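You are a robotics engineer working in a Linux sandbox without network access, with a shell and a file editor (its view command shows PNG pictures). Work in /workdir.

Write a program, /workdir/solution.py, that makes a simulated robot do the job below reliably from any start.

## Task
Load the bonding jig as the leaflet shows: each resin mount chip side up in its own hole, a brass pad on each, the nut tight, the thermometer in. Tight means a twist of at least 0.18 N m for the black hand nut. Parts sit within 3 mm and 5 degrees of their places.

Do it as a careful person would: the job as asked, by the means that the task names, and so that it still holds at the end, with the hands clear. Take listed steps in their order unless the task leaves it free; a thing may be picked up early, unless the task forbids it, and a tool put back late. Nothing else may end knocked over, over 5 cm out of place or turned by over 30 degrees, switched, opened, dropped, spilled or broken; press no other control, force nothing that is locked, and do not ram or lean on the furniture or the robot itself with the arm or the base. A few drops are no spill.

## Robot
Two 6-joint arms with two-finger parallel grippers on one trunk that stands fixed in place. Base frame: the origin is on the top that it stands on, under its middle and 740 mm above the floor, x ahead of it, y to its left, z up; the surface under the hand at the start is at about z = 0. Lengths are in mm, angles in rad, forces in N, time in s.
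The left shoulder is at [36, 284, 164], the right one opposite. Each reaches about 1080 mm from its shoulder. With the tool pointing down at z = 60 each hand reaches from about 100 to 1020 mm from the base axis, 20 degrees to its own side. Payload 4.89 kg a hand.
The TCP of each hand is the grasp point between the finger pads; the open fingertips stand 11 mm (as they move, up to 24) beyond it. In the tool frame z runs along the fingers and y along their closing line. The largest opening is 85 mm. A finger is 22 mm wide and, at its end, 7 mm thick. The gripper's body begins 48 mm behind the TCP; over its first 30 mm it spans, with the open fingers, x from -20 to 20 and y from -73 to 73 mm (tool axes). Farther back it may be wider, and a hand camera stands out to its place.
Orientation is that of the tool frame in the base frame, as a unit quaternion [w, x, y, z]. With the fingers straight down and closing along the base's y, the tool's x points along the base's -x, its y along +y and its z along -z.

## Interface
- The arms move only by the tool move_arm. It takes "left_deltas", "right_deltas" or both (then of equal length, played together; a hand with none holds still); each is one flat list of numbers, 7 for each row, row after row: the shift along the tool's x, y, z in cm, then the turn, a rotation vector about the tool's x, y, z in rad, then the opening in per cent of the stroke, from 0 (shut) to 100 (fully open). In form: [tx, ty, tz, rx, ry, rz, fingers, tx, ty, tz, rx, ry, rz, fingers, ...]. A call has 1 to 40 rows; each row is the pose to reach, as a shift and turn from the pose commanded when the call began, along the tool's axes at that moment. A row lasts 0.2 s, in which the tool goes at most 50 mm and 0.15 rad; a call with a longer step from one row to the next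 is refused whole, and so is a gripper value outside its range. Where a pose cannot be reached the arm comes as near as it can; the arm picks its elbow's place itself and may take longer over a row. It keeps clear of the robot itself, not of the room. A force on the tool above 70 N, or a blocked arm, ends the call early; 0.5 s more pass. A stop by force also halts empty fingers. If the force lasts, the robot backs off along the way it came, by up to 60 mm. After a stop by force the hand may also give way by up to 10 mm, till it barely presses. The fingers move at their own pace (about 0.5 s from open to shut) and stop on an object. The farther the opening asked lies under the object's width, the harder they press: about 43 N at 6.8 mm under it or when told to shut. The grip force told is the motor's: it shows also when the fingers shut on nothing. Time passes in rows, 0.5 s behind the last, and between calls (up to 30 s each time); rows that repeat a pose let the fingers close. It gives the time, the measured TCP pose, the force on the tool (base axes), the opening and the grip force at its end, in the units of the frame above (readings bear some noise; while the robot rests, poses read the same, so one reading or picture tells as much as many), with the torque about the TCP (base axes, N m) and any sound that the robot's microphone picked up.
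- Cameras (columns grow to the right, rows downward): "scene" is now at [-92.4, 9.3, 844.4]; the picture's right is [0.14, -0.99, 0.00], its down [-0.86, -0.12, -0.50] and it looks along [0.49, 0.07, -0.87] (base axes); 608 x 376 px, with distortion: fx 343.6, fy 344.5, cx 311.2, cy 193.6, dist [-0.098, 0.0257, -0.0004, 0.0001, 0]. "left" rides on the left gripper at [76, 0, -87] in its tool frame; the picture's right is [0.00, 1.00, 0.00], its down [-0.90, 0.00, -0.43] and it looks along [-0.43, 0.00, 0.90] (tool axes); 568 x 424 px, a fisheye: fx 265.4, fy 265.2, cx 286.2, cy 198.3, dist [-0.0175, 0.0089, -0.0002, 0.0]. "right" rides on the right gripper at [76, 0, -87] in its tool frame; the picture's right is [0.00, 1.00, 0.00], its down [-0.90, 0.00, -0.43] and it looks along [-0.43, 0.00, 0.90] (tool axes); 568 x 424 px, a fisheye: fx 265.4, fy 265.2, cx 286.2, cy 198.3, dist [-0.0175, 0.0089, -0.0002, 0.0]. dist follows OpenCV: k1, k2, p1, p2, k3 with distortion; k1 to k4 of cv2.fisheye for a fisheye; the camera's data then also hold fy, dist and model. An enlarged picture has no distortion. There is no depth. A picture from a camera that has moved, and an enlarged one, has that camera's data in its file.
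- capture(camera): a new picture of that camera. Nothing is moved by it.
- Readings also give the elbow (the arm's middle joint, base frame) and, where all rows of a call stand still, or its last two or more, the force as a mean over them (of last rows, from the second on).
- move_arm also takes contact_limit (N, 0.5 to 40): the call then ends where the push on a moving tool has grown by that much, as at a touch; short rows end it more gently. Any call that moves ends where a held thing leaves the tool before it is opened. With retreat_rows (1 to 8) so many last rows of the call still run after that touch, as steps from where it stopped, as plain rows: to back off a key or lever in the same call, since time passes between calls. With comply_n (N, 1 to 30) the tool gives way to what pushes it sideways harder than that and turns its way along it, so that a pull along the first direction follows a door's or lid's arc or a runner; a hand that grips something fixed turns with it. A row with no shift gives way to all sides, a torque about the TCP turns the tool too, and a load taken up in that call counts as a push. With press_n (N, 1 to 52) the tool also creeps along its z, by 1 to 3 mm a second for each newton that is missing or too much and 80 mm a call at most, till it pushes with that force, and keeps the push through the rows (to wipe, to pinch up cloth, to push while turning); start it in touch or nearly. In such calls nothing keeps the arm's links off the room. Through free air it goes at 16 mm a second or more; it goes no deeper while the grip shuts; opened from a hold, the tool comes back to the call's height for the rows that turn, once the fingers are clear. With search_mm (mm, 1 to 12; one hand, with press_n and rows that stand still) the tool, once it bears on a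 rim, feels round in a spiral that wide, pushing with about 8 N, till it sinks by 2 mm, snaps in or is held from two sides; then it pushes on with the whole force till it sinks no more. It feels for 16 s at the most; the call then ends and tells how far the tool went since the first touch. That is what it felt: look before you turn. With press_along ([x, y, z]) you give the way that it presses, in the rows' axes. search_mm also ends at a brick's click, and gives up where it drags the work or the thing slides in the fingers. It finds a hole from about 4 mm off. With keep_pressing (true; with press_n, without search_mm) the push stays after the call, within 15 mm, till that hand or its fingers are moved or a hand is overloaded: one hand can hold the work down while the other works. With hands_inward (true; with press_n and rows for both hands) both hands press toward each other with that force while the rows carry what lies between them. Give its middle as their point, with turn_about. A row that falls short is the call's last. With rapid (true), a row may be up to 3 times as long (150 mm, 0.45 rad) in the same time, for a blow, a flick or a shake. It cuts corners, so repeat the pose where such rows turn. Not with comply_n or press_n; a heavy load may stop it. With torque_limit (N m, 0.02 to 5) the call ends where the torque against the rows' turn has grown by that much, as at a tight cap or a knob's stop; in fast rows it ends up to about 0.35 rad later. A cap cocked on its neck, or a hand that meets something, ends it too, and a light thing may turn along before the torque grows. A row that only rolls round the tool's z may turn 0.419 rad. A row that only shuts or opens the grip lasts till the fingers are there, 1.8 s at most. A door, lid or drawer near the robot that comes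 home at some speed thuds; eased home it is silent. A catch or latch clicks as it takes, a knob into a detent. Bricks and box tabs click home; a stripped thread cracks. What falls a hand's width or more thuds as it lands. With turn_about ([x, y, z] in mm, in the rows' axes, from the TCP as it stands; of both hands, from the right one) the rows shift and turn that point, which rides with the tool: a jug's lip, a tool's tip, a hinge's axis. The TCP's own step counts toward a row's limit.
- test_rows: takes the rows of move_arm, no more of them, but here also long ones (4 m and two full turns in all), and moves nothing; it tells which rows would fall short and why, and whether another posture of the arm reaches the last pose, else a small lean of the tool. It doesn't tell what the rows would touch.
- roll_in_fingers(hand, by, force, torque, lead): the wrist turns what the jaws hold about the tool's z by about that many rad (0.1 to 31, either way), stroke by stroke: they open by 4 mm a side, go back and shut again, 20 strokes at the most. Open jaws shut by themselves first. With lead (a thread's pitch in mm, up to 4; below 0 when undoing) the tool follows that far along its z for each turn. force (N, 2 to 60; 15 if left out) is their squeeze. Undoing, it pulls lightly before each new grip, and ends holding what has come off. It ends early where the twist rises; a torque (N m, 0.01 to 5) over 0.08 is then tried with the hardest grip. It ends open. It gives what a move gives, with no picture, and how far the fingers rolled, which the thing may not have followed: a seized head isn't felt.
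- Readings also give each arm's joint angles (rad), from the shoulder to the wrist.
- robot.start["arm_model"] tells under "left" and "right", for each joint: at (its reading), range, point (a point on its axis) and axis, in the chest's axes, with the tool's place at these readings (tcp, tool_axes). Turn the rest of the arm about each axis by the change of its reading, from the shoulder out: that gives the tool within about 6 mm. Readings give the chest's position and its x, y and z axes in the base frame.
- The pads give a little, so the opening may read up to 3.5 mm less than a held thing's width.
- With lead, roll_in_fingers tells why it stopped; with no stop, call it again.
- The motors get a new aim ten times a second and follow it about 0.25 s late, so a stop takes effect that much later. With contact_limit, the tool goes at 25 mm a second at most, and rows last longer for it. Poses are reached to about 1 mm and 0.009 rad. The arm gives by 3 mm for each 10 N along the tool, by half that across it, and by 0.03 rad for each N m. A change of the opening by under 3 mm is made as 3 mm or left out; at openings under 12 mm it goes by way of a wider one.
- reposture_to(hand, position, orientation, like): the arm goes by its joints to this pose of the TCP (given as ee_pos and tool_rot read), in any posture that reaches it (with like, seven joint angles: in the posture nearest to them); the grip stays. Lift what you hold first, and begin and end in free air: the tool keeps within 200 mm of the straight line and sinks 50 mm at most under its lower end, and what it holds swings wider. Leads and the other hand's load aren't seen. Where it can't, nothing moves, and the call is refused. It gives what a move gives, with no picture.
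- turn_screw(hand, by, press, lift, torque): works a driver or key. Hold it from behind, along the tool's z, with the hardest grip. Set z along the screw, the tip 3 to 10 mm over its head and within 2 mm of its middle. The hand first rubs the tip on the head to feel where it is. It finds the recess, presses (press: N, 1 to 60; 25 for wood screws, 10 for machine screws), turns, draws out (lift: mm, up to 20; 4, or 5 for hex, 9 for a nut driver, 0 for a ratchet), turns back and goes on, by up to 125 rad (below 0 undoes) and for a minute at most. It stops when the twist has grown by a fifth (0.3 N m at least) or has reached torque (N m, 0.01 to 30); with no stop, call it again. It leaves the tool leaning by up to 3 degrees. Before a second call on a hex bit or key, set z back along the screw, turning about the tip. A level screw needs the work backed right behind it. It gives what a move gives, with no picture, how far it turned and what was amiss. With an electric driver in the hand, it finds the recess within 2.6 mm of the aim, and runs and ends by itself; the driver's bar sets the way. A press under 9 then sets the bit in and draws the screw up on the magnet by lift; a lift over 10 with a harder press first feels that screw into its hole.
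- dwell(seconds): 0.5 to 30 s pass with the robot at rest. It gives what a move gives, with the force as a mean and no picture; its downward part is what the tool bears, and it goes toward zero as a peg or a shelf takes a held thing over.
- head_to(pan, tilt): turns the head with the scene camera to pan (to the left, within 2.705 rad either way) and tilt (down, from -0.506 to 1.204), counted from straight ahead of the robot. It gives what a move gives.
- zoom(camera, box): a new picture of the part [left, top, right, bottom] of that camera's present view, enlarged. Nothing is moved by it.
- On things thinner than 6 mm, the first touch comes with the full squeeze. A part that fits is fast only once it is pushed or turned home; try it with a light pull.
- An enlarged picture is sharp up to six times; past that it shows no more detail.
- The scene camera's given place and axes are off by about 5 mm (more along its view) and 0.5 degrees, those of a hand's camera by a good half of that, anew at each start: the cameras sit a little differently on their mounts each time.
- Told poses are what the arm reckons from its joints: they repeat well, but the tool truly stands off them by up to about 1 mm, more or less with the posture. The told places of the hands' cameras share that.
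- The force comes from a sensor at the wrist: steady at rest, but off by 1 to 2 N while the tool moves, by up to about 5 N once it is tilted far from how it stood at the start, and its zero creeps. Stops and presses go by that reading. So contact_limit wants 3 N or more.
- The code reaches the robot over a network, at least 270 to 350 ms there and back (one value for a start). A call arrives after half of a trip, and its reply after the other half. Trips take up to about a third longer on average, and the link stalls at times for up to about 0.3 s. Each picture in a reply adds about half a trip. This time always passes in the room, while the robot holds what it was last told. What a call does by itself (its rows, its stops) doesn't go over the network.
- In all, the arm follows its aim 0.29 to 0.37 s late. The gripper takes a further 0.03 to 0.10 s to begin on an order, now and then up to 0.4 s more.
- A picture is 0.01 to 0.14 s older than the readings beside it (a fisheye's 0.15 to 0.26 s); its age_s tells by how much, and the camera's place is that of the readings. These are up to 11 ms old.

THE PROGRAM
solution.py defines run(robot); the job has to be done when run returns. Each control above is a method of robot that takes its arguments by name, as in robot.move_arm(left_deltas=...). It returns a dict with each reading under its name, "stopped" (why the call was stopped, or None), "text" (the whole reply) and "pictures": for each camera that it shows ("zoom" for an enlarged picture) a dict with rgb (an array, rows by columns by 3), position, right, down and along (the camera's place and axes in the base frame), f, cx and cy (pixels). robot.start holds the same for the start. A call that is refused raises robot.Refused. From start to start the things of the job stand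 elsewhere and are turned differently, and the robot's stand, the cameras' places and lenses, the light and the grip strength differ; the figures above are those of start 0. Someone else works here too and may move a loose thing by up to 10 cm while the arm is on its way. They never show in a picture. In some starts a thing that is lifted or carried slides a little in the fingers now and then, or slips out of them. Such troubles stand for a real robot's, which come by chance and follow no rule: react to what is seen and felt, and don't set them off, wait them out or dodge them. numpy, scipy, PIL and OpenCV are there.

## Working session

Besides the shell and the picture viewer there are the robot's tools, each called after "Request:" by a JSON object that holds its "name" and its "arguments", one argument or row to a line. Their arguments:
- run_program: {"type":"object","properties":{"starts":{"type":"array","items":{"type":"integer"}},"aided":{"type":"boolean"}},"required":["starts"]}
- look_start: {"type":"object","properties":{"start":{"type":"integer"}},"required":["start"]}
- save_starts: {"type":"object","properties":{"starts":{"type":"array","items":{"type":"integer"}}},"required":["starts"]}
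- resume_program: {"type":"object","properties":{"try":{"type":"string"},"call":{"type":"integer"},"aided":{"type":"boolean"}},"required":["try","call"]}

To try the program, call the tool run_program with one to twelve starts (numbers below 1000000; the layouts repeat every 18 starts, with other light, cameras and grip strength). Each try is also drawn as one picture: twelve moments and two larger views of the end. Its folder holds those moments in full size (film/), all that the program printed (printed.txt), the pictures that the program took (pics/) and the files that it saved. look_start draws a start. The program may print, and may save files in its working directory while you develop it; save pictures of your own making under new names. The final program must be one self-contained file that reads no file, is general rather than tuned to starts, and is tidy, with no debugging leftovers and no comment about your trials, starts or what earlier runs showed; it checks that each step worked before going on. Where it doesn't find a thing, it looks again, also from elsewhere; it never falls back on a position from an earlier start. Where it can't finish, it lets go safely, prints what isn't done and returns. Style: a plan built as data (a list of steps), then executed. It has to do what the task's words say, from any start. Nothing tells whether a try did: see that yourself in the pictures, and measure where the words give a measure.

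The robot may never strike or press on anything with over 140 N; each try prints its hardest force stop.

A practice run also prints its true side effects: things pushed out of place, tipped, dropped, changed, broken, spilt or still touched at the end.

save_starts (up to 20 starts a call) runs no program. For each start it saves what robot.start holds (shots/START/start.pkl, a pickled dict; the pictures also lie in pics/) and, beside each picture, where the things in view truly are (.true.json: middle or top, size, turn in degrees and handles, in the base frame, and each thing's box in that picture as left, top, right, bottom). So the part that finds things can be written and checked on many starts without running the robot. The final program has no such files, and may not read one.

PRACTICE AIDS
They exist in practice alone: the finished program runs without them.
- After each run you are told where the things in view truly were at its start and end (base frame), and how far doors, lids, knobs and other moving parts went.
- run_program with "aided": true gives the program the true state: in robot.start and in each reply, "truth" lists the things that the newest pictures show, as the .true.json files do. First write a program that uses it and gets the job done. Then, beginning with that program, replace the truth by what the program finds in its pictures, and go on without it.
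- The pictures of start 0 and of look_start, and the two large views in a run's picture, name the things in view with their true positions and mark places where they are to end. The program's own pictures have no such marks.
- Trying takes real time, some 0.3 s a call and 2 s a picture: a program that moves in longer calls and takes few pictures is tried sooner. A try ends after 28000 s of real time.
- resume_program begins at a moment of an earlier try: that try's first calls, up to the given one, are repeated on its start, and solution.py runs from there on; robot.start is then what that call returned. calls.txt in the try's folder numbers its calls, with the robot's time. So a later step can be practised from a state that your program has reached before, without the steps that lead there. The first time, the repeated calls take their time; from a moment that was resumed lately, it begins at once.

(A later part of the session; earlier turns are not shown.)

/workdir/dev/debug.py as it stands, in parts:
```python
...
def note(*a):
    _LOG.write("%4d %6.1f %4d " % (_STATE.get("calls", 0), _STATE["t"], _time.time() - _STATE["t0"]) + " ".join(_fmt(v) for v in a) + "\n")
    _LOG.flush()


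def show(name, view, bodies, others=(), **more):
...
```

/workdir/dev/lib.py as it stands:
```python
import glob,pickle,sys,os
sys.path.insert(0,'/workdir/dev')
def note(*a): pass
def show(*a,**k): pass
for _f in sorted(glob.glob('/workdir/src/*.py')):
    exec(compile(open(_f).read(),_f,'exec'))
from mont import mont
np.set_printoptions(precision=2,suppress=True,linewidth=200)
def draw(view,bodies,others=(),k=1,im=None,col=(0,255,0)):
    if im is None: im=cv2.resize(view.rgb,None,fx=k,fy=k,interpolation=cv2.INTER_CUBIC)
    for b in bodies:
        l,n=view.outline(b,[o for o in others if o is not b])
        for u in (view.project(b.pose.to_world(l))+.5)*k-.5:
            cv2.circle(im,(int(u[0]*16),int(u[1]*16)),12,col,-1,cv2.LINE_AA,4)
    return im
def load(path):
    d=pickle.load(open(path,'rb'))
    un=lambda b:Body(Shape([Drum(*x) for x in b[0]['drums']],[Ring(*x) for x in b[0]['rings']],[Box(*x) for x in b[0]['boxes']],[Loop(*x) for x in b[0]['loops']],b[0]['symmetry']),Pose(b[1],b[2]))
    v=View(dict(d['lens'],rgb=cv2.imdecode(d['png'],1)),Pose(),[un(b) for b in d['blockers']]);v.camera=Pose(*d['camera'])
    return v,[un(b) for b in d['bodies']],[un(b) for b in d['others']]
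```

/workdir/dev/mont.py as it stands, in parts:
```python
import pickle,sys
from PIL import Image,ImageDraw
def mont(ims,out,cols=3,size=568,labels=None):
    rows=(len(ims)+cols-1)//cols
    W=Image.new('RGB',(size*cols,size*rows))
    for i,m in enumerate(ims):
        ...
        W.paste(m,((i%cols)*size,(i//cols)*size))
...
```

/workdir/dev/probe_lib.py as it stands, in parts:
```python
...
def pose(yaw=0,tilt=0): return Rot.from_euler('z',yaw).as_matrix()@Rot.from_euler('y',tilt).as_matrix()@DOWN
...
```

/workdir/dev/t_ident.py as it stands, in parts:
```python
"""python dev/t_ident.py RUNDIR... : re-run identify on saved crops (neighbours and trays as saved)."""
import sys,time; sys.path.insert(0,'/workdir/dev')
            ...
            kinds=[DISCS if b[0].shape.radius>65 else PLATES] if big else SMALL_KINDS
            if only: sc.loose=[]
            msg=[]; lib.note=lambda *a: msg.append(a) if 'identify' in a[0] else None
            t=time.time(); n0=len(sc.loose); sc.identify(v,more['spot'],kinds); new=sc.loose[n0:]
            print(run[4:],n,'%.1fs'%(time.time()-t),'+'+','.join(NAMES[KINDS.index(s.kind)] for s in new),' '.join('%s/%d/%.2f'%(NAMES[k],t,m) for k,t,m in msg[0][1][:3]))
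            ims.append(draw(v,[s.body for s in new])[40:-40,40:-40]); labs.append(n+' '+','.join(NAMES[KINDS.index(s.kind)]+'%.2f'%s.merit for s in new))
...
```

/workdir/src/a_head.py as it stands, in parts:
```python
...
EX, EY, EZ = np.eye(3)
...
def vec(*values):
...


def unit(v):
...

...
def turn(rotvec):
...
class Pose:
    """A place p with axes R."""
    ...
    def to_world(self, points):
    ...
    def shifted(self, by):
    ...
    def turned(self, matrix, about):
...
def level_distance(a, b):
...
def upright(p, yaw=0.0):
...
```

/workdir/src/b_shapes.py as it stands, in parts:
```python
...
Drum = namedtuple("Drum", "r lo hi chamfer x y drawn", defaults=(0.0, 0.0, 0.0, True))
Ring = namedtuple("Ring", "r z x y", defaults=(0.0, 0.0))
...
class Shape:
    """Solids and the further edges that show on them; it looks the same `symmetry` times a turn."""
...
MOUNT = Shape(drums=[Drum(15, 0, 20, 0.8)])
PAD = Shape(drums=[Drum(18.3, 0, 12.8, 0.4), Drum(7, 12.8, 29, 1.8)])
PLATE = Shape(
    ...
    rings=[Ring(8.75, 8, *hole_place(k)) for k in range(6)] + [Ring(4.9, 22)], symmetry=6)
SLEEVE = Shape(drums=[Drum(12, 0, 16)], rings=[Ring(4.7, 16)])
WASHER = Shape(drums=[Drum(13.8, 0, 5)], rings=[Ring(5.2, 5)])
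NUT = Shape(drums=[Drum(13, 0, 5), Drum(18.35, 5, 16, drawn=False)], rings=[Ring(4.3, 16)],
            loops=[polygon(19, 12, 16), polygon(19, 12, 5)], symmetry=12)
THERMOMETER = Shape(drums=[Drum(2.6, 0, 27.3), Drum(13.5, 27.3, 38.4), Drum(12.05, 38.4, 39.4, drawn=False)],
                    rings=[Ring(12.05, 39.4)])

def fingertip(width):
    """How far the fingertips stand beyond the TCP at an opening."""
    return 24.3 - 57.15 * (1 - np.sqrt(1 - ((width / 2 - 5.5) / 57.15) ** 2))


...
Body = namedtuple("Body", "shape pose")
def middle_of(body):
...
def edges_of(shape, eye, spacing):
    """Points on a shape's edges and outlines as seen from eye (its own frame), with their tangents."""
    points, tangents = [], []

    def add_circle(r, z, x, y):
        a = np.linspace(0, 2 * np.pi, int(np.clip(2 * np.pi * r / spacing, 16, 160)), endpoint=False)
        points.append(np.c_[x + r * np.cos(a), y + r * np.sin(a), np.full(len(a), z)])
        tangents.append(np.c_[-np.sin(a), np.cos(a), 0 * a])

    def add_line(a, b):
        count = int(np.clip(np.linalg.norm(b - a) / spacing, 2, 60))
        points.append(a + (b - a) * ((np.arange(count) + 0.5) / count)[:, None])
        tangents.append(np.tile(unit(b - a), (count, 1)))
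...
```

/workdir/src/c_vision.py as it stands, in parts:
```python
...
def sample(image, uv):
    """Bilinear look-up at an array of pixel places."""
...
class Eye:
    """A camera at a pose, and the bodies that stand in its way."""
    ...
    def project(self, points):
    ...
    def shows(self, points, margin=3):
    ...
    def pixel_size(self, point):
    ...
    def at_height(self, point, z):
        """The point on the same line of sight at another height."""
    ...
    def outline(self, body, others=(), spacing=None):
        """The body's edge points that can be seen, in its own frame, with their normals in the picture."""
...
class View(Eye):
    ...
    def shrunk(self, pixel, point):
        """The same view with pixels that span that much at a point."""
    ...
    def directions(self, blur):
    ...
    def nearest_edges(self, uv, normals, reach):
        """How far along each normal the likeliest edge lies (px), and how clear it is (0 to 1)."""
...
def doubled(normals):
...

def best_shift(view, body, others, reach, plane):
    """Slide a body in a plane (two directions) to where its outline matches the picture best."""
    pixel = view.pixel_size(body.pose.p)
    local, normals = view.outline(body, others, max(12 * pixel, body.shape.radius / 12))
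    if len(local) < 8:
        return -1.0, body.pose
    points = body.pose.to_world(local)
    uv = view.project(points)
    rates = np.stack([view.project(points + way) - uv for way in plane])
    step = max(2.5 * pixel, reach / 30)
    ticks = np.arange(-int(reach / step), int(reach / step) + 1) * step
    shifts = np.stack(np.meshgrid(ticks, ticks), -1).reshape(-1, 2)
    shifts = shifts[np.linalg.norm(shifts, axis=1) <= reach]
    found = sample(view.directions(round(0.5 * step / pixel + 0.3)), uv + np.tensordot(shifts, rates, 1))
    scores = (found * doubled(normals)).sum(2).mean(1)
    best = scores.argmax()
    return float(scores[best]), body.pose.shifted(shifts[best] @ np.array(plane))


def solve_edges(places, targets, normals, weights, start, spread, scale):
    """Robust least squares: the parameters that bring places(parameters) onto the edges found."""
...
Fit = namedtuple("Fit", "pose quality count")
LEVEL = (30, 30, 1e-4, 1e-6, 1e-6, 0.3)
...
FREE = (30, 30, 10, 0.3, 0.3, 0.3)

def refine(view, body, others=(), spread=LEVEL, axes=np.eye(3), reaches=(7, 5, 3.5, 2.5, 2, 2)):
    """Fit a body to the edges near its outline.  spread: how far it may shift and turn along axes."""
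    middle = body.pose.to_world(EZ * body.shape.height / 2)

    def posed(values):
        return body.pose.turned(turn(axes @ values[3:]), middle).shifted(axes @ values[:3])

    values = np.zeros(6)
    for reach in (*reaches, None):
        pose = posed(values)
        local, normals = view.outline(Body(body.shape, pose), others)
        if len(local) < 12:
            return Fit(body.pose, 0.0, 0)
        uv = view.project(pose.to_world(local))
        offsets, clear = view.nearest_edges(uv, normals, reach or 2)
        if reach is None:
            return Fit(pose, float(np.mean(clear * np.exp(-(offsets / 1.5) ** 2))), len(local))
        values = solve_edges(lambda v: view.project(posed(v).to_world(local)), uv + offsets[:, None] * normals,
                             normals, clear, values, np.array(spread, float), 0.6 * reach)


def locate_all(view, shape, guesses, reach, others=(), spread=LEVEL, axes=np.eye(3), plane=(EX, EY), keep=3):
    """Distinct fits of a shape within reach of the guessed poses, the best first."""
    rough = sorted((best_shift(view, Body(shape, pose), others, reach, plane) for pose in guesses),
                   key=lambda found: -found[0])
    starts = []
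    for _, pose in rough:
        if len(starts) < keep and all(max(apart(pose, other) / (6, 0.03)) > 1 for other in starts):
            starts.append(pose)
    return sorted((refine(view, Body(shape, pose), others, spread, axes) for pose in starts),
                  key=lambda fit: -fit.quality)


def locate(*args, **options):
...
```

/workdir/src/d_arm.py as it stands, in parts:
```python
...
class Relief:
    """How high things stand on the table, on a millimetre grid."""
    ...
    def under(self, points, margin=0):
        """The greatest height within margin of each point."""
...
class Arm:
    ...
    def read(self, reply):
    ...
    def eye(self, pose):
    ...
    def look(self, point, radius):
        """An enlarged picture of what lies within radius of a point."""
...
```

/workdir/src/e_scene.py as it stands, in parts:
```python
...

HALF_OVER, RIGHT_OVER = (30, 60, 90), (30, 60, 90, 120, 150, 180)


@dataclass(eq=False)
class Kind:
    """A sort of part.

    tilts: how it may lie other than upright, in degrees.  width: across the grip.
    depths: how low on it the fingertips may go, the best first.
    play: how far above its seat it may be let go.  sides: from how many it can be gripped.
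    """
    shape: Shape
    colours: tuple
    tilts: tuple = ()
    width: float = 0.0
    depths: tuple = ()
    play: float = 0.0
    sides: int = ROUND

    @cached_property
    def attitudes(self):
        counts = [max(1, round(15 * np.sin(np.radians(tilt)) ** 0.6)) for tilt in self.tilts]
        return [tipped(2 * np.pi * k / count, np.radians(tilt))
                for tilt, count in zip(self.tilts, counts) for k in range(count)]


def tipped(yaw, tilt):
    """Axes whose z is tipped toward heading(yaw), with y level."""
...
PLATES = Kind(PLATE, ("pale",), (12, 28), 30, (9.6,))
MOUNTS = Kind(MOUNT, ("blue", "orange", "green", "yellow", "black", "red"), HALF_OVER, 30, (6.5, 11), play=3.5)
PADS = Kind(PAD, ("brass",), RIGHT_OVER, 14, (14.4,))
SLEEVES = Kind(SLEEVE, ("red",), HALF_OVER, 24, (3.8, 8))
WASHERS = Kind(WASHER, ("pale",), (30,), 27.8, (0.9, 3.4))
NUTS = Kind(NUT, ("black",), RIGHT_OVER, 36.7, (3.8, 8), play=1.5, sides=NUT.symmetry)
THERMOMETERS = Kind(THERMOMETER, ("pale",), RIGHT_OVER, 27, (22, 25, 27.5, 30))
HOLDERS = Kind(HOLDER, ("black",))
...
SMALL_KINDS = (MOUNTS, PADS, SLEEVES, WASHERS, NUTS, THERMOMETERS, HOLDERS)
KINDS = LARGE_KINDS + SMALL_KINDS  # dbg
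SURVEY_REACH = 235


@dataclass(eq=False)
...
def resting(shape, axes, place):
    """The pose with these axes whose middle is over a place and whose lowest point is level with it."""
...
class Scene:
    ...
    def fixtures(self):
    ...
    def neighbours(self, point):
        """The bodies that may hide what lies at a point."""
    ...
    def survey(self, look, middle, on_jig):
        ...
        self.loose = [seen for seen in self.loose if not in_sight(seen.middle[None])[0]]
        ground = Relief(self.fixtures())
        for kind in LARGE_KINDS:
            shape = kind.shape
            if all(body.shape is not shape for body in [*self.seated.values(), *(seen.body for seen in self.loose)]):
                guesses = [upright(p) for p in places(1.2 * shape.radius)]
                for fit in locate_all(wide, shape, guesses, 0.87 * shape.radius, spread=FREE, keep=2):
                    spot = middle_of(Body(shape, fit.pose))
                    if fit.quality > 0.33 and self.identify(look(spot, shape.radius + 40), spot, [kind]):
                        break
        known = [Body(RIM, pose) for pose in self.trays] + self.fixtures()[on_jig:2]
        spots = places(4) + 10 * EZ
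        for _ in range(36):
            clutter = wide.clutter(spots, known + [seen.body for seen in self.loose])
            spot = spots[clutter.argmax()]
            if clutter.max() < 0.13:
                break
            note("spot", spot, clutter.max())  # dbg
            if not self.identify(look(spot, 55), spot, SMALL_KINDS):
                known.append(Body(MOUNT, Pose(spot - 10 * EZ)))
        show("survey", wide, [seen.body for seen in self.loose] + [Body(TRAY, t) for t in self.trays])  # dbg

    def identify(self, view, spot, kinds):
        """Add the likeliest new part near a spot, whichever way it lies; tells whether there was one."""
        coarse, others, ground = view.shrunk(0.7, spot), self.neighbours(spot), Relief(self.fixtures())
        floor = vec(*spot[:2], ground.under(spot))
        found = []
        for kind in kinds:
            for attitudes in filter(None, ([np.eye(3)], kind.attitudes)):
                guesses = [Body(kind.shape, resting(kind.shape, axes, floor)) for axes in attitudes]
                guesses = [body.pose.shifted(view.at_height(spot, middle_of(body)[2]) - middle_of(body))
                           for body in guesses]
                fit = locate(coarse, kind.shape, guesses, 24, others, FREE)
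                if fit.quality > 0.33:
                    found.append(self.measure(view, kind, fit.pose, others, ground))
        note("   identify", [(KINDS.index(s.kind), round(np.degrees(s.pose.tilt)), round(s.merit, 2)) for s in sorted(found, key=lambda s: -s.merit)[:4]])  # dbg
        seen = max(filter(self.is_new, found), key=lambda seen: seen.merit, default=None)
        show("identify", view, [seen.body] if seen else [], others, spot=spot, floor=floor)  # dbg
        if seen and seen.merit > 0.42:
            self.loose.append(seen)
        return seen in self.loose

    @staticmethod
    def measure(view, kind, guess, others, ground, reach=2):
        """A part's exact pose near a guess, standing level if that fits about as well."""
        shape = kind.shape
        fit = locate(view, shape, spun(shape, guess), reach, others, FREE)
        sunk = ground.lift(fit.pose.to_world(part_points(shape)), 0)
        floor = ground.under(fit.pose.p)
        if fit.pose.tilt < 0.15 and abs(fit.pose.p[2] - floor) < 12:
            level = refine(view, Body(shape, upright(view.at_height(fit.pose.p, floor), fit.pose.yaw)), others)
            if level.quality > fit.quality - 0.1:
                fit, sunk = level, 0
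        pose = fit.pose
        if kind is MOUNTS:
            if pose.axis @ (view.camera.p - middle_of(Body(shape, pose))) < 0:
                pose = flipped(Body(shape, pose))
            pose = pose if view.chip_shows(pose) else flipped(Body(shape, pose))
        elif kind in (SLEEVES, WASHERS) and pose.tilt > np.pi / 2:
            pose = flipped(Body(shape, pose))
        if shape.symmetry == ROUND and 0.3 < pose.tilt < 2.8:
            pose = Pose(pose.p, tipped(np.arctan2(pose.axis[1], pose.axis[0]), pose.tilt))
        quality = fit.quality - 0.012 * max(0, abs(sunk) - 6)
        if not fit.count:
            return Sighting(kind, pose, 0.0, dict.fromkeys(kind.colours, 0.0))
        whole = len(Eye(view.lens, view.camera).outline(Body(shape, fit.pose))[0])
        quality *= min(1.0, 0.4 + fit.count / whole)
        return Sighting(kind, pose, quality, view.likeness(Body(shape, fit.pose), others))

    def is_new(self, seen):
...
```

```bash
cd /workdir; python - <<'E'
import re
def sub(f,a,b,n=1):
    s=open(f).read(); assert s.count(a)>=1,(f,a); open(f,'w').write(s.replace(a,b,n))
sub('src/b_shapes.py',"PAD = Shape(drums=[Drum(18.3, 0, 12.8, 0.4), Drum(7, 12.8, 29, 1.8)])","PAD = Shape(drums=[Drum(18.3, 0, 12.8, 0.4), Drum(7, 12.8, 29, 1.8)], rings=[Ring(15.5, 0)])")
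sub('src/b_shapes.py',"SLEEVE = Shape(drums=[Drum(12, 0, 16)], rings=[Ring(4.7, 16)])","SLEEVE = Shape(drums=[Drum(12, 0, 16)], rings=[Ring(4.7, 0), Ring(4.7, 16)])")
sub('src/b_shapes.py',"rings=[Ring(5.2, 5)])","rings=[Ring(5.2, 0), Ring(5.2, 5)])")
sub('src/b_shapes.py',"rings=[Ring(4.3, 16)],","rings=[Ring(4.3, 0), Ring(4.3, 16)],")
sub('src/c_vision.py',"""        if reach is None:
            return Fit(pose, float(np.mean(clear * np.exp(-(offsets / 1.5) ** 2))), len(local))
""","""        if reach is None:
            along = (unit(sample(view.directions(1), uv + offsets[:, None] * normals)) * doubled(normals)).sum(1)
            return Fit(pose, float(np.mean(clear * np.exp(-(offsets / 1.5) ** 2) * np.clip(along + 0.2, 0, 1))), len(local))
""")
sub('src/e_scene.py',"""HALF_OVER, RIGHT_OVER = (30, 60, 90), (30, 60, 90, 120, 150, 180)


""","")
sub('src/e_scene.py',"""    tilts: how it may lie other than upright, in degrees.  width: across the grip.""","""    tilts: how it may lie when it does not stand, in degrees.  width: across the grip.""")
sub('src/e_scene.py',"max(1, round(15 * np.sin(np.radians(tilt)) ** 0.6))","round(32 * np.sin(np.radians(tilt)))")
sub('src/e_scene.py','"black", "red"), HALF_OVER,','"black", "red"), (25, 55, 90),')
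sub('src/e_scene.py','("brass",), RIGHT_OVER,','("brass",), (25, 55, 90, 128),')
sub('src/e_scene.py','("red",), HALF_OVER,','("red",), (25, 90),')
sub('src/e_scene.py','("pale",), (30,),','("pale",), (25,),')
sub('src/e_scene.py','("black",), RIGHT_OVER,','("black",), (25, 45, 90, 155),')
sub('src/e_scene.py','("pale",), RIGHT_OVER,','("pale",), (68, 90),')
s=open('src/e_scene.py').read()
a=s.index('    def identify('); b=s.index('    @staticmethod\n    def measure')
s=s[:a]+'''    def identify(self, look, spot, kinds):
        """Add the likeliest new part near a spot; tells whether there was one."""
        for reach in (30, 8):
            view = look(spot, kinds[0].shape.radius + 45)
            seen = self.likeliest(view, spot, reach, kinds)
            show("identify", view, [seen.body] if seen else [], self.neighbours(spot), spot=spot, reach=reach)  # dbg
            if not seen or seen.merit < 0.35:
                return False
            if level_distance(view.at_height(seen.middle, spot[2]), spot) < 15 and seen.merit > CLEAR_SIGHTING:
                break
            spot = seen.middle
        if seen.merit > FAIR_SIGHTING:
            self.loose.append(seen)
        return seen in self.loose

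    def likeliest(self, view, spot, reach, kinds):
        """The new part that best explains a picture near a spot, whichever way it lies."""
        coarse, others, ground = view.shrunk(0.7, spot), self.neighbours(spot), Relief(self.fixtures())
        floor = vec(*spot[:2], ground.under(spot))
        standing = [(kind, [np.eye(3)]) for kind in kinds]
        standing += [(kind, [tipped(0, np.pi)]) for kind in kinds if kind in (PADS, NUTS, THERMOMETERS)]
        found = []
        for ways in (standing, [(kind, kind.attitudes) for kind in kinds if kind.tilts]):
            for kind, attitudes in ways:
                guesses = [Body(kind.shape, resting(kind.shape, axes, floor)) for axes in attitudes]
                guesses = [body.pose.shifted(view.at_height(spot, middle_of(body)[2]) - middle_of(body))
                           for body in guesses]
                fit = locate(coarse, kind.shape, guesses, reach, others, FREE)
                if fit.quality > 0.3:
                    found += filter(self.is_new, [self.measure(view, kind, fit.pose, others, ground)])
            if any(seen.merit > CLEAR_SIGHTING for seen in found):
                break
        note("   identify", [(KINDS.index(s.kind), round(np.degrees(s.pose.tilt)), round(s.merit, 2)) for s in sorted(found, key=lambda s: -s.merit)[:4]])  # dbg
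        return max(found, key=lambda seen: seen.merit, default=None)

'''+s[b:]
s=s.replace("self.identify(look(spot, shape.radius + 40), spot, [kind])","self.identify(look, spot, [kind])").replace("self.identify(look(spot, 55), spot, SMALL_KINDS)","self.identify(look, spot, SMALL_KINDS)")
s=s.replace("SURVEY_REACH = 235\n","SURVEY_REACH = 235\nFAIR_SIGHTING, CLEAR_SIGHTING = 0.47, 0.65\n")
open('src/e_scene.py','w').write(s)
sub('dev/t_ident.py',"sc.identify(v,more['spot'],kinds)","sc.identify(lambda p,r:v,more['spot'],kinds)")
sub('dev/t_ident.py',"msg[0][1][:3]","msg[-1][1][:3]")
sub('dev/t_ident.py',"if only: sc.loose=[]","if only: sc.loose=[]\n            if more.get('reach',30)<30 and not only: continue")
E
python dev/t_ident.py 013_start9 013_start13 > /tmp/o.txt; grep -v ' + ' /tmp/o.txt | cut -c6-; echo; grep ' + ' /tmp/o.txt | awk '{print $1,$2,$3,$5}' | cut -c6- | paste - - - -
```

```text
9 003 0.1s +plate plate/0/0.71
9 004 0.4s +pad pad/1/0.85 nut/11/0.40 pad/169/0.37
9 005 0.3s +pad pad/1/0.83 nut/11/0.33 pad/171/0.31
9 006 0.4s +pad pad/0/0.75 nut/4/0.45 pad/175/0.31
9 007 0.4s +pad pad/1/0.75 nut/15/0.31 pad/174/0.27
9 008 0.4s +pad pad/0/0.70 nut/1/0.45 pad/179/0.41
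9 009 0.3s +sleeve sleeve/0/0.86 holder/10/0.29 mount/10/0.24
9 010 0.4s +pad pad/0/0.76 nut/1/0.47 pad/179/0.44
9 011 0.3s +nut nut/0/0.78 nut/180/0.40 pad/3/0.30
9 013 0.3s +washer washer/0/0.67 thermo/5/0.40 sleeve/17/0.39
9 020 0.2s +disc disc/0/0.87
9 021 0.3s +mount mount/0/0.72 thermo/6/0.34 washer/0/0.27
9 022 0.3s +mount mount/0/0.78 thermo/12/0.35 holder/10/0.33
9 023 0.4s +mount mount/0/0.84 washer/4/0.35 thermo/16/0.33
9 024 0.4s +mount mount/0/0.78 thermo/10/0.35 holder/0/0.24
9 025 0.4s +mount mount/0/0.90 washer/13/0.44 thermo/6/0.34
9 026 0.2s +holder holder/1/0.85 thermo/176/0.24
9 027 0.3s +mount mount/0/0.78 washer/5/0.35 thermo/13/0.34
13 003 0.1s +plate plate/0/0.75
13 004 0.3s +pad pad/0/0.73 nut/12/0.37 pad/178/0.32
13 005 0.4s +pad pad/0/0.81 nut/2/0.51 pad/177/0.40
13 006 0.4s +pad pad/0/0.79 nut/4/0.48 pad/170/0.32
13 007 0.4s +pad pad/0/0.71 nut/9/0.43 pad/179/0.41
13 008 0.4s +pad pad/1/0.71 nut/10/0.42 holder/6/0.28
13 009 1.8s +pad pad/1/0.68 nut/12/0.39 holder/8/0.27
13 010 0.4s +nut nut/0/0.79 nut/174/0.35 pad/167/0.22
13 011 0.3s +washer washer/0/0.66 thermo/6/0.37 sleeve/17/0.32
13 014 0.4s +sleeve sleeve/0/0.80 washer/13/0.23 holder/0/0.20
13 025 0.2s +disc disc/0/0.84
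13 026 1.3s +mount mount/12/0.66 mount/0/0.65 thermo/12/0.35
13 027 0.4s +mount mount/0/0.66 thermo/1/0.34 washer/0/0.27
13 028 0.4s +mount mount/0/0.87 washer/7/0.35 thermo/2/0.28
13 029 0.4s +mount mount/0/0.74 thermo/15/0.33 washer/4/0.32
13 030 0.4s +mount mount/0/0.86 thermo/14/0.37 washer/6/0.33
13 031 0.4s +mount mount/0/0.72 washer/1/0.40 thermo/15/0.35
13 032 0.2s +holder holder/1/0.86 thermo/176/0.22 sleeve/0/0.16
13 033 2.1s +washer washer/0/0.65 washer/19/0.54 thermo/6/0.44

9 002 2.0s washer/25/0.40	9 012 1.3s nut/4/0.34	9 014 1.2s thermo/68/0.26	9 015 1.4s washer/0/0.29
9 016 1.2s thermo/68/0.35	9 017 1.2s thermo/66/0.28	9 028 1.9s sleeve/89/0.42	9 029 2.3s washer/10/0.44
9 030 1.2s thermo/10/0.34	9 031 1.1s sleeve/90/0.32	9 032 1.3s thermo/6/0.34	9 033 2.1s thermo/12/0.35
9 034 1.4s thermo/17/0.35	13 002 1.1s thermo/70/0.22	13 012 2.4s nut/10/0.47	13 013 2.5s nut/9/0.37
13 015 1.2s thermo/66/0.25	13 016 1.2s nut/95/0.15	13 017 1.6s nut/32/0.33	13 018 2.1s thermo/72/0.23
13 019 0.3s 	13 020 2.7s nut/7/0.37	13 021 1.4s washer/0/0.23	13 022 1.3s nut/3/0.22
13 034 1.1s thermo/68/0.24	13 035 2.2s thermo/7/0.44	13 036 1.2s nut/85/0.18	13 037 1.4s thermo/178/0.27
13 038 1.3s thermo/5/0.35	13 039 1.3s washer/26/0.21	13 040 1.3s thermo/66/0.27	13 041 1.8s thermo/6/0.40
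13 042 1.2s washer/0/0.30			
```

```bash
cd /workdir; cat > /tmp/t.py <<'E'
import sys; sys.path.insert(0,'/workdir/dev')
from lib import *
ims=[]
v,b,o=load('runs/013_start9/dbg/028_identify.pkl'); more=pickle.load(open('runs/013_start9/dbg/028_identify.pkl','rb'))['more']; print(more)
def back(v,uv,z):
    d=v.camera.R@vec((uv[0]-v.lens['cx'])/v.lens['f'],(uv[1]-v.lens['cy'])/v.lens['f'],1); return v.camera.p+d*(z-v.camera.p[2])/d[2]
k=568/440
tip=back(v,(147*k,334*k),13.5); top=back(v,(242*k,236*k),13.5); print(tip,top,np.linalg.norm(top-tip))
ax=unit(top-tip); pose=Pose(tip,tipped(np.arctan2(ax[1],ax[0]),np.pi/2))
f=locate(v,THERMOMETER,[pose],3,(),FREE); print(f.quality,f.pose.p,np.degrees(f.pose.tilt))
ims.append(draw(v,[Body(THERMOMETER,f.pose)],k=3)[700:1400,450:1150])
ims.append(draw(v,[],k=3)[700:1400,450:1150])
v,b,o=load('runs/013_start13/dbg/033_identify.pkl')
p=back(v,((603-440)*k,84*k),39.4)-39.4*EZ; print(p)
f=locate(v,THERMOMETER,[upright(p)],3,(),LEVEL); print(f.quality,f.pose.p)
ims.append(draw(v,[Body(THERMOMETER,f.pose)],k=3)[0:700,250:950])
mont(ims,'/tmp/m.png',3,600)
E
python /tmp/t.py
```

```text
{'spot': array([482., 567.,  10.]), 'floor': array([482., 567.,   0.])}
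[513.01 554.29  13.5 ] [481.56 575.44  13.5 ] 37.90531510614219
0.681367587714567 [513.96 553.02  12.99] 89.35255941370298
[180.31 333.55  -0.  ]
0.3765958141355376 [180.36 332.98   0.  ]
```

View /tmp/m.png

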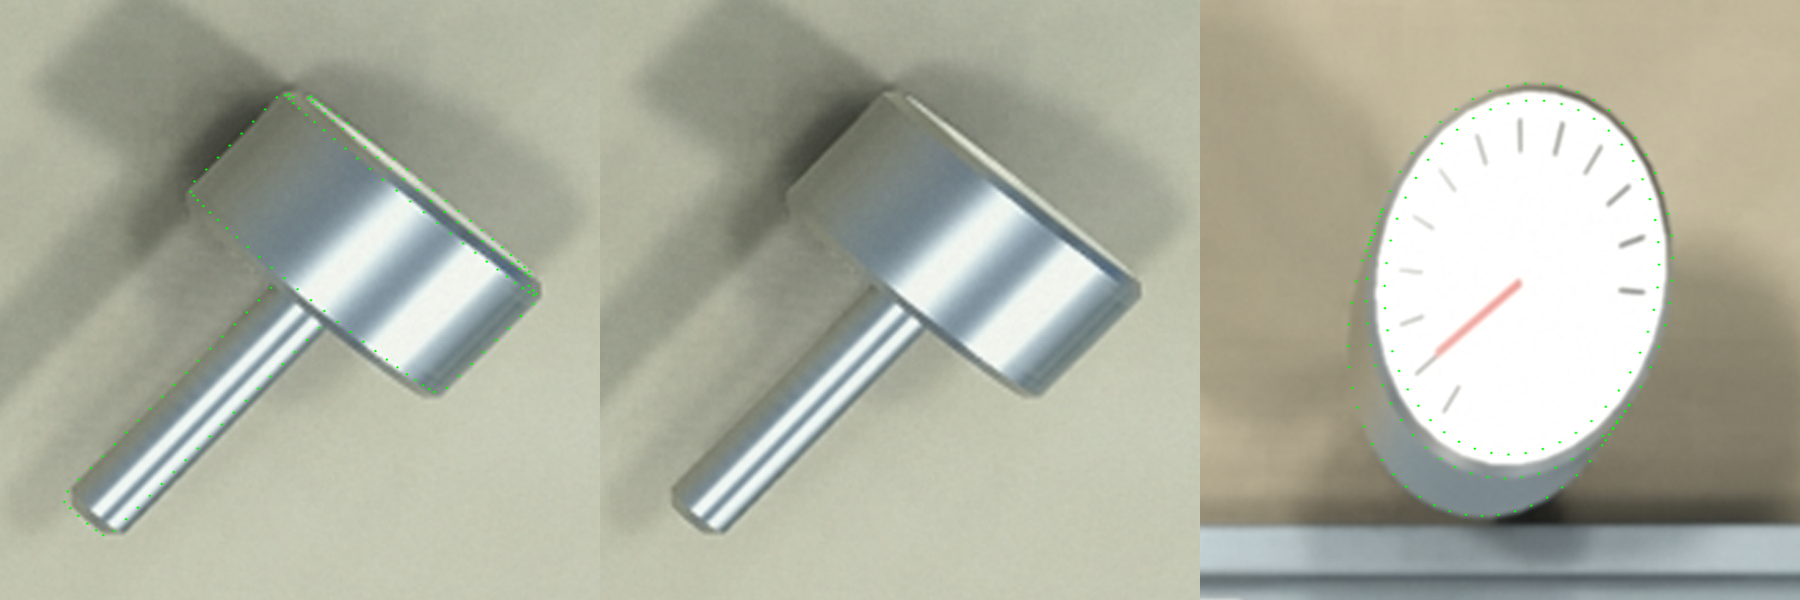

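```bash
cd /workdir; cat > dev/ed.py <<'E'
def sub(f,a,b,n=1):
    f='/workdir/src/'+f if '/' not in f else f
    s=open(f).read(); assert s.count(a)>=1,(f,a); open(f,'w').write(s.replace(a,b,n))
def between(f,a,b,new):
    f='/workdir/src/'+f if '/' not in f else f
    s=open(f).read(); i=s.index(a); j=s.index(b,i+1) if b else len(s); open(f,'w').write(s[:i]+new+s[j:])
E
python - <<'E'
import sys; sys.path.insert(0,'dev')
from ed import *
between('c_vision.py','def refine(','def locate_all','''def fit_at(view, body, others=()):
    """How well (0 to 1) a picture bears out a body's outline, and at how many points it shows."""
    local, normals = view.outline(body, others)
    if len(local) < 12:
        return Fit(body.pose, 0.0, 0)
    uv = view.project(body.pose.to_world(local))
    reach = np.clip(round(0.7 / view.pixel_size(body.pose.p)), 2, 5)
    offsets, clear = view.nearest_edges(uv, normals, reach)
    along = (unit(sample(view.directions(1), uv + offsets[:, None] * normals)) * doubled(normals)).sum(1)
    scores = clear * np.exp(-(offsets / (0.75 * reach)) ** 2) * np.clip(along + 0.2, 0, 1)
    return Fit(body.pose, float(scores.mean()), len(local))


def refine(view, body, others=(), spread=LEVEL, axes=np.eye(3)):
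    """Fit a body to the edges near its outline.  spread: how far it may shift and turn along axes."""
    def posed(values):
        return body.pose.turned(turn(axes @ values[3:]), middle).shifted(axes @ values[:3])

    middle, values = middle_of(body), np.zeros(6)
    for reach in (7, 5, 3.5, 2.5, 2, 2):
        pose = posed(values)
        local, normals = view.outline(Body(body.shape, pose), others)
        if len(local) < 12:
            return Fit(body.pose, 0.0, 0)
        uv = view.project(pose.to_world(local))
        offsets, clear = view.nearest_edges(uv, normals, reach)
        values = solve_edges(lambda v: view.project(posed(v).to_world(local)), uv + offsets[:, None] * normals,
                             normals, clear, values, np.array(spread, float), 0.6 * reach)
    return fit_at(view, Body(body.shape, posed(values)), others)


''')
sub('e_scene.py',"""        whole = len(Eye(view.lens, view.camera).outline(Body(shape, fit.pose))[0])
        quality *= min(1.0, 0.4 + fit.count / whole)
""","""        whole = len(Eye(view.lens, view.camera).outline(Body(shape, fit.pose))[0])
        rims = fit_at(view, Body(Shape(rings=shape.rings), fit.pose), [*others, Body(shape, fit.pose)])
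        quality *= min(1.0, 0.4 + fit.count / whole) * (min(1.0, 0.55 + rims.quality) if rims.count else 1)
""")
sub('b_shapes.py',"    points, tangents = [], []\n\n    def add_circle","    points, tangents = [np.zeros((0, 3))], [np.zeros((0, 3))]\n\n    def add_circle")
E
cat > /tmp/t.py <<'E'
import sys; sys.path.insert(0,'/workdir/dev')
from lib import *
v,b,o=load('runs/013_start9/dbg/028_identify.pkl'); spot=vec(482,567,10); floor=vec(482,567,0)
co=v.shrunk(0.7,spot); sh=THERMOMETER
gs=[Body(sh,resting(sh,a,floor)) for a in THERMOMETERS.attitudes]
gs=[b.pose.shifted(v.at_height(spot,middle_of(b)[2])-middle_of(b)) for b in gs]
r=sorted((best_shift(co,Body(sh,p),(),30,(EX,EY)) for p in gs),key=lambda x:-x[0])
for s,p in r[:10]:
    f=refine(co,Body(sh,p),(),FREE); print(round(s,2),p.p,p.axis,round(f.quality,2),f.pose.p,f.pose.axis, round(refine(v,Body(sh,f.pose),(),FREE).quality,2))
E
python /tmp/t.py; python dev/t_ident.py 013_start13:033
```

```text
0.41 [504.02 540.1   13.5 ] [-0.83  0.56  0.  ] 0.53 [503.89 538.85  13.16] [-0.82  0.57 -0.03] 0.42
0.34 [472.95 549.52   2.41] [0.46 0.8  0.37] 0.37 [470.94 545.53   9.2 ] [0.36 0.89 0.29] 0.24
0.32 [471.62 550.01   2.41] [0.62 0.69 0.37] 0.35 [467.7  548.46   7.97] [0.72 0.61 0.34] 0.2
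0.26 [487.57 596.     2.41] [-0.1  -0.92  0.37] 0.34 [489.83 594.76   1.48] [-0.16 -0.89  0.44] 0.2
0.25 [491.39 596.73  13.5 ] [-0.2  -0.98  0.  ] 0.26 [495.37 597.97  13.8 ] [-0.26 -0.96  0.02] 0.26
0.23 [472.58 549.35   2.41] [0.75 0.54 0.37] 0.27 [470.27 548.4    6.4 ] [0.76 0.53 0.37] 0.21
0.23 [505.15 587.91   2.41] [-0.62 -0.69  0.37] 0.34 [504.55 587.37   1.35] [-0.61 -0.66  0.43] 0.22
0.23 [474.67 526.69   2.41] [0.29 0.88 0.37] 0.26 [472.19 527.77   5.28] [0.38 0.89 0.27] 0.22
0.22 [493.12 595.25   2.41] [-0.29 -0.88  0.37] 0.31 [495.69 593.48   0.35] [-0.34 -0.83  0.43] 0.24
0.22 [509.55 585.09   2.41] [-0.75 -0.54  0.37] 0.26 [509.53 585.5    2.43] [-0.72 -0.58  0.38] 0.19
start13 033 2.0s + thermo/179/0.43 thermo/6/0.43 washer/0/0.35
```

```bash
cd /workdir; ls runs/012_start0/dbg/*.pkl | tail -6; cat > /tmp/t.py <<'E'
import sys; sys.path.insert(0,'/workdir/dev')
from lib import *
ims=[]
for f in sorted(glob.glob('runs/012_start0/dbg/*.pkl'))[-6:]:
    v,b,o=load(f)
    if b and abs(b[0].shape.radius-13.5)<0.1:
        fit=refine(v,Body(THERMOMETER,b[0].pose),o,FREE); print(f,fit.quality,v.pixel_size(fit.pose.p))
        c=((v.project(fit.pose.to_world(30*EZ)))*3).astype(int); h=int(3*22/v.pixel_size(fit.pose.p))
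        ims.append(draw(v,[Body(THERMOMETER,fit.pose)],o,k=3)[max(0,c[1]-h):c[1]+h,max(0,c[0]-h):c[0]+h])
mont(ims,'/tmp/m.png',3,600)
E
python /tmp/t.py
```

```text
runs/012_start0/dbg/009_check.pkl
runs/012_start0/dbg/010_examine.pkl
runs/012_start0/dbg/011_jig.pkl
runs/012_start0/dbg/012_load.pkl
runs/012_start0/dbg/013_jig.pkl
runs/012_start0/dbg/014_check.pkl
runs/012_start0/dbg/010_examine.pkl 0.7272971918411818 0.1727045608587863
runs/012_start0/dbg/012_load.pkl 0.7268806904145968 0.15445783309103764
runs/012_start0/dbg/014_check.pkl 0.6390731071016377 1.204802085869972
```

View /tmp/m.png

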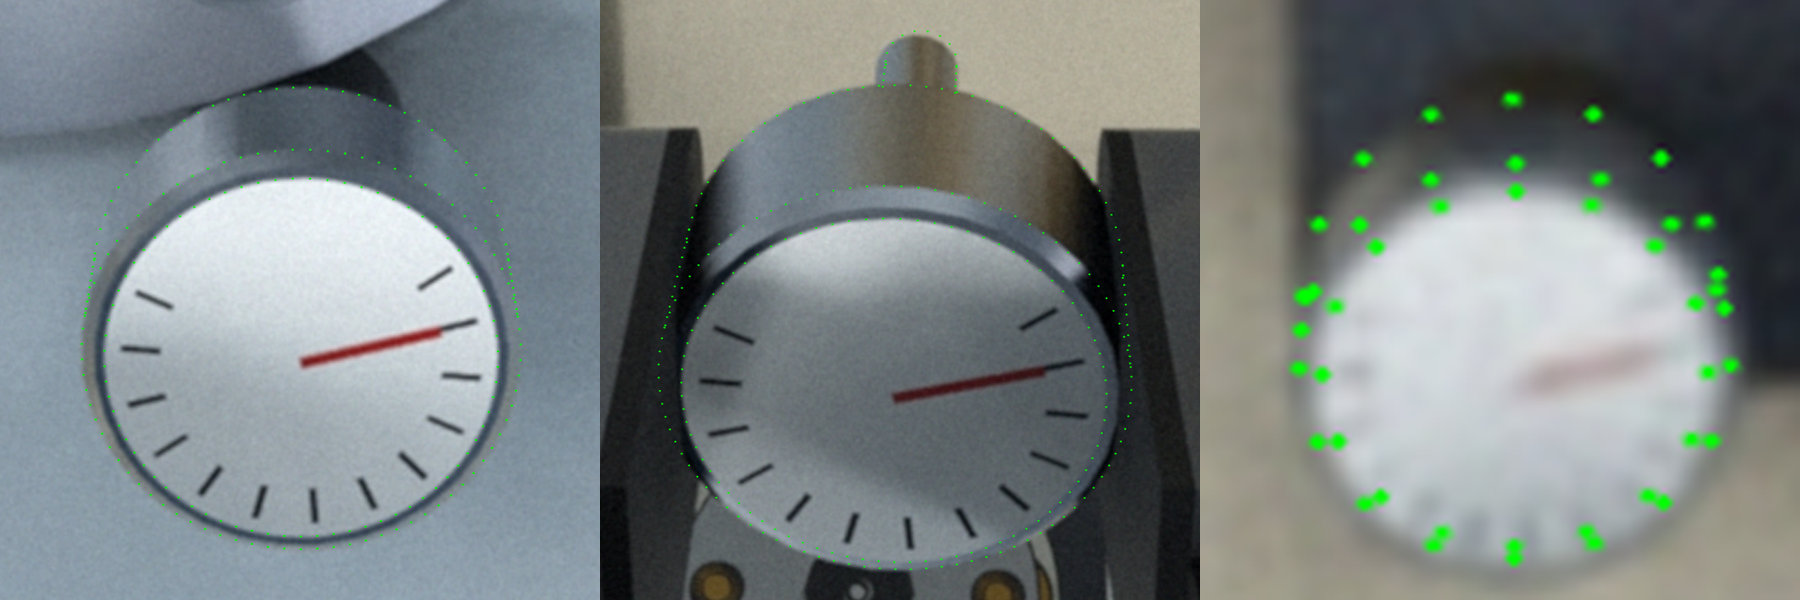

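```bash
cd /workdir; python - <<'E'
import sys; sys.path.insert(0,'dev')
from ed import *
between('b_shapes.py','THERMOMETER = Shape','\n\ndef fingertip','THERMOMETER = Shape(drums=[Drum(2.6, 0, 27.3), Drum(13.5, 27.3, 39.3, 0.8), Drum(12.05, 38.4, 39.4)])\n')
between('c_vision.py','def best_shift(','    pixel = view','''def best_shifts(view, body, others, reach, plane):
    """Slide a body in a plane (two directions); the two places where its outline matches best, with scores."""
''')
sub('c_vision.py',"        return -1.0, body.pose\n","        return [(-1.0, body.pose)]\n")
sub('c_vision.py',"""    best = scores.argmax()
    return float(scores[best]), body.pose.shifted(shifts[best] @ np.array(plane))
""","""    best = scores.argmax()
    second = np.where(np.linalg.norm(shifts - shifts[best], axis=1) > 4 * step + 3, scores, -1).argmax()
    return [(scores[k], body.pose.shifted(shifts[k] @ np.array(plane))) for k in (best, second)
            if scores[k] >= min(scores[best], 0.5 * scores[best])]
""")
sub('c_vision.py',"""    rough = sorted((best_shift(view, Body(shape, pose), others, reach, plane) for pose in guesses),
""","""    rough = sorted((found for pose in guesses for found in best_shifts(view, Body(shape, pose), others, reach, plane)),
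""")
sub('e_scene.py',"""                fit = locate(coarse, kind.shape, guesses, reach, others, FREE)
                if fit.quality > 0.3:
                    found += filter(self.is_new, [self.measure(view, kind, fit.pose, others, ground)])
""","""                fits = locate_all(coarse, kind.shape, guesses, reach, others, FREE, keep=2 + len(guesses) // 20)
                found += filter(self.is_new, [self.measure(view, kind, fit.pose, others, ground)
                                              for fit in fits[:2] if fit.quality > 0.33])
""")
E
python dev/t_ident.py 013_start9 013_start13 > /tmp/o.txt; grep -v ' + ' /tmp/o.txt | cut -c6- | awk '{print $1,$2,$3,$5,$6}' | paste - - ; echo; grep ' + ' /tmp/o.txt | awk '{print $1,$2,$3,$5}' | cut -c6- | paste - - - -
```

```text
9 003 0.2s plate/0/0.71 	9 004 0.6s pad/0/0.83 thermo/174/0.38
9 005 0.6s pad/0/0.81 pad/9/0.40	9 006 0.7s pad/0/0.81 nut/4/0.37
9 007 0.7s pad/0/0.72 nut/15/0.33	9 008 0.8s pad/0/0.78 nut/1/0.39
9 009 0.4s sleeve/0/0.92 mount/10/0.31	9 010 0.5s pad/0/0.81 nut/1/0.34
9 011 0.4s nut/0/0.81 pad/3/0.35	9 013 0.4s washer/0/0.77 thermo/7/0.47
9 014 2.8s thermo/72/0.48 thermo/72/0.41	9 020 0.2s disc/0/0.87 
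9 021 0.4s mount/0/0.74 thermo/179/0.34	9 022 0.4s mount/0/0.80 holder/10/0.37
9 023 0.4s mount/0/0.89 washer/4/0.41	9 024 0.6s mount/0/0.82 thermo/8/0.37
9 025 0.6s mount/0/0.92 washer/13/0.51	9 026 0.3s holder/0/0.83 thermo/175/0.31
9 027 0.5s mount/0/0.84 washer/5/0.42	9 028 2.5s thermo/90/0.61 mount/125/0.42
9 029 3.0s washer/10/0.51 thermo/176/0.48	9 030 2.8s thermo/70/0.47 thermo/69/0.41
9 034 3.5s washer/14/0.51 washer/0/0.42	13 003 0.1s plate/0/0.75 
13 004 0.6s pad/0/0.80 pad/7/0.38	13 005 0.5s pad/0/0.88 nut/2/0.50
13 006 0.6s pad/0/0.87 nut/4/0.42	13 007 0.6s pad/0/0.78 nut/9/0.38
13 008 0.7s pad/0/0.70 thermo/0/0.40	13 009 0.6s pad/0/0.67 thermo/6/0.38
13 010 0.5s nut/0/0.83 nut/174/0.39	13 011 0.3s washer/0/0.75 thermo/8/0.47
13 012 3.2s nut/10/0.51 nut/10/0.48	13 014 0.4s sleeve/0/0.85 washer/13/0.30
13 019 0.9s thermo/77/0.69 thermo/66/0.65	13 025 0.2s disc/0/0.84 
13 026 0.4s mount/0/0.72 holder/11/0.36	13 027 0.5s mount/0/0.69 thermo/0/0.34
13 028 0.4s mount/0/0.91 thermo/5/0.44	13 029 0.4s mount/0/0.81 washer/4/0.38
13 030 0.6s mount/0/0.89 washer/6/0.40	13 031 0.5s mount/0/0.80 washer/1/0.45
13 032 0.3s holder/1/0.91 thermo/175/0.28	13 033 2.7s thermo/0/0.57 thermo/179/0.43

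9 002 2.6s washer/0/0.34	9 012 3.5s nut/10/0.43	9 015 4.1s washer/0/0.39	9 016 2.9s thermo/72/0.47
9 017 1.7s thermo/69/0.29	9 031 2.7s sleeve/90/0.36	9 032 2.1s thermo/4/0.29	9 033 1.8s thermo/9/0.34
13 002 1.3s thermo/70/0.24	13 013 2.8s thermo/69/0.43	13 015 1.6s thermo/66/0.33	13 016 2.9s thermo/69/0.37
13 017 4.1s pad/130/0.29	13 018 3.0s thermo/69/0.39	13 020 3.7s nut/171/0.34	13 021 2.0s washer/0/0.29
13 022 1.9s holder/0/0.20	13 034 2.9s thermo/68/0.40	13 035 1.7s thermo/68/0.31	13 036 1.6s sleeve/90/0.34
13 037 3.5s thermo/177/0.38	13 038 3.2s thermo/5/0.43	13 039 3.0s thermo/69/0.41	13 040 1.7s thermo/68/0.31
13 041 1.0s mount/170/0.29	13 042 3.2s thermo/177/0.37		
```

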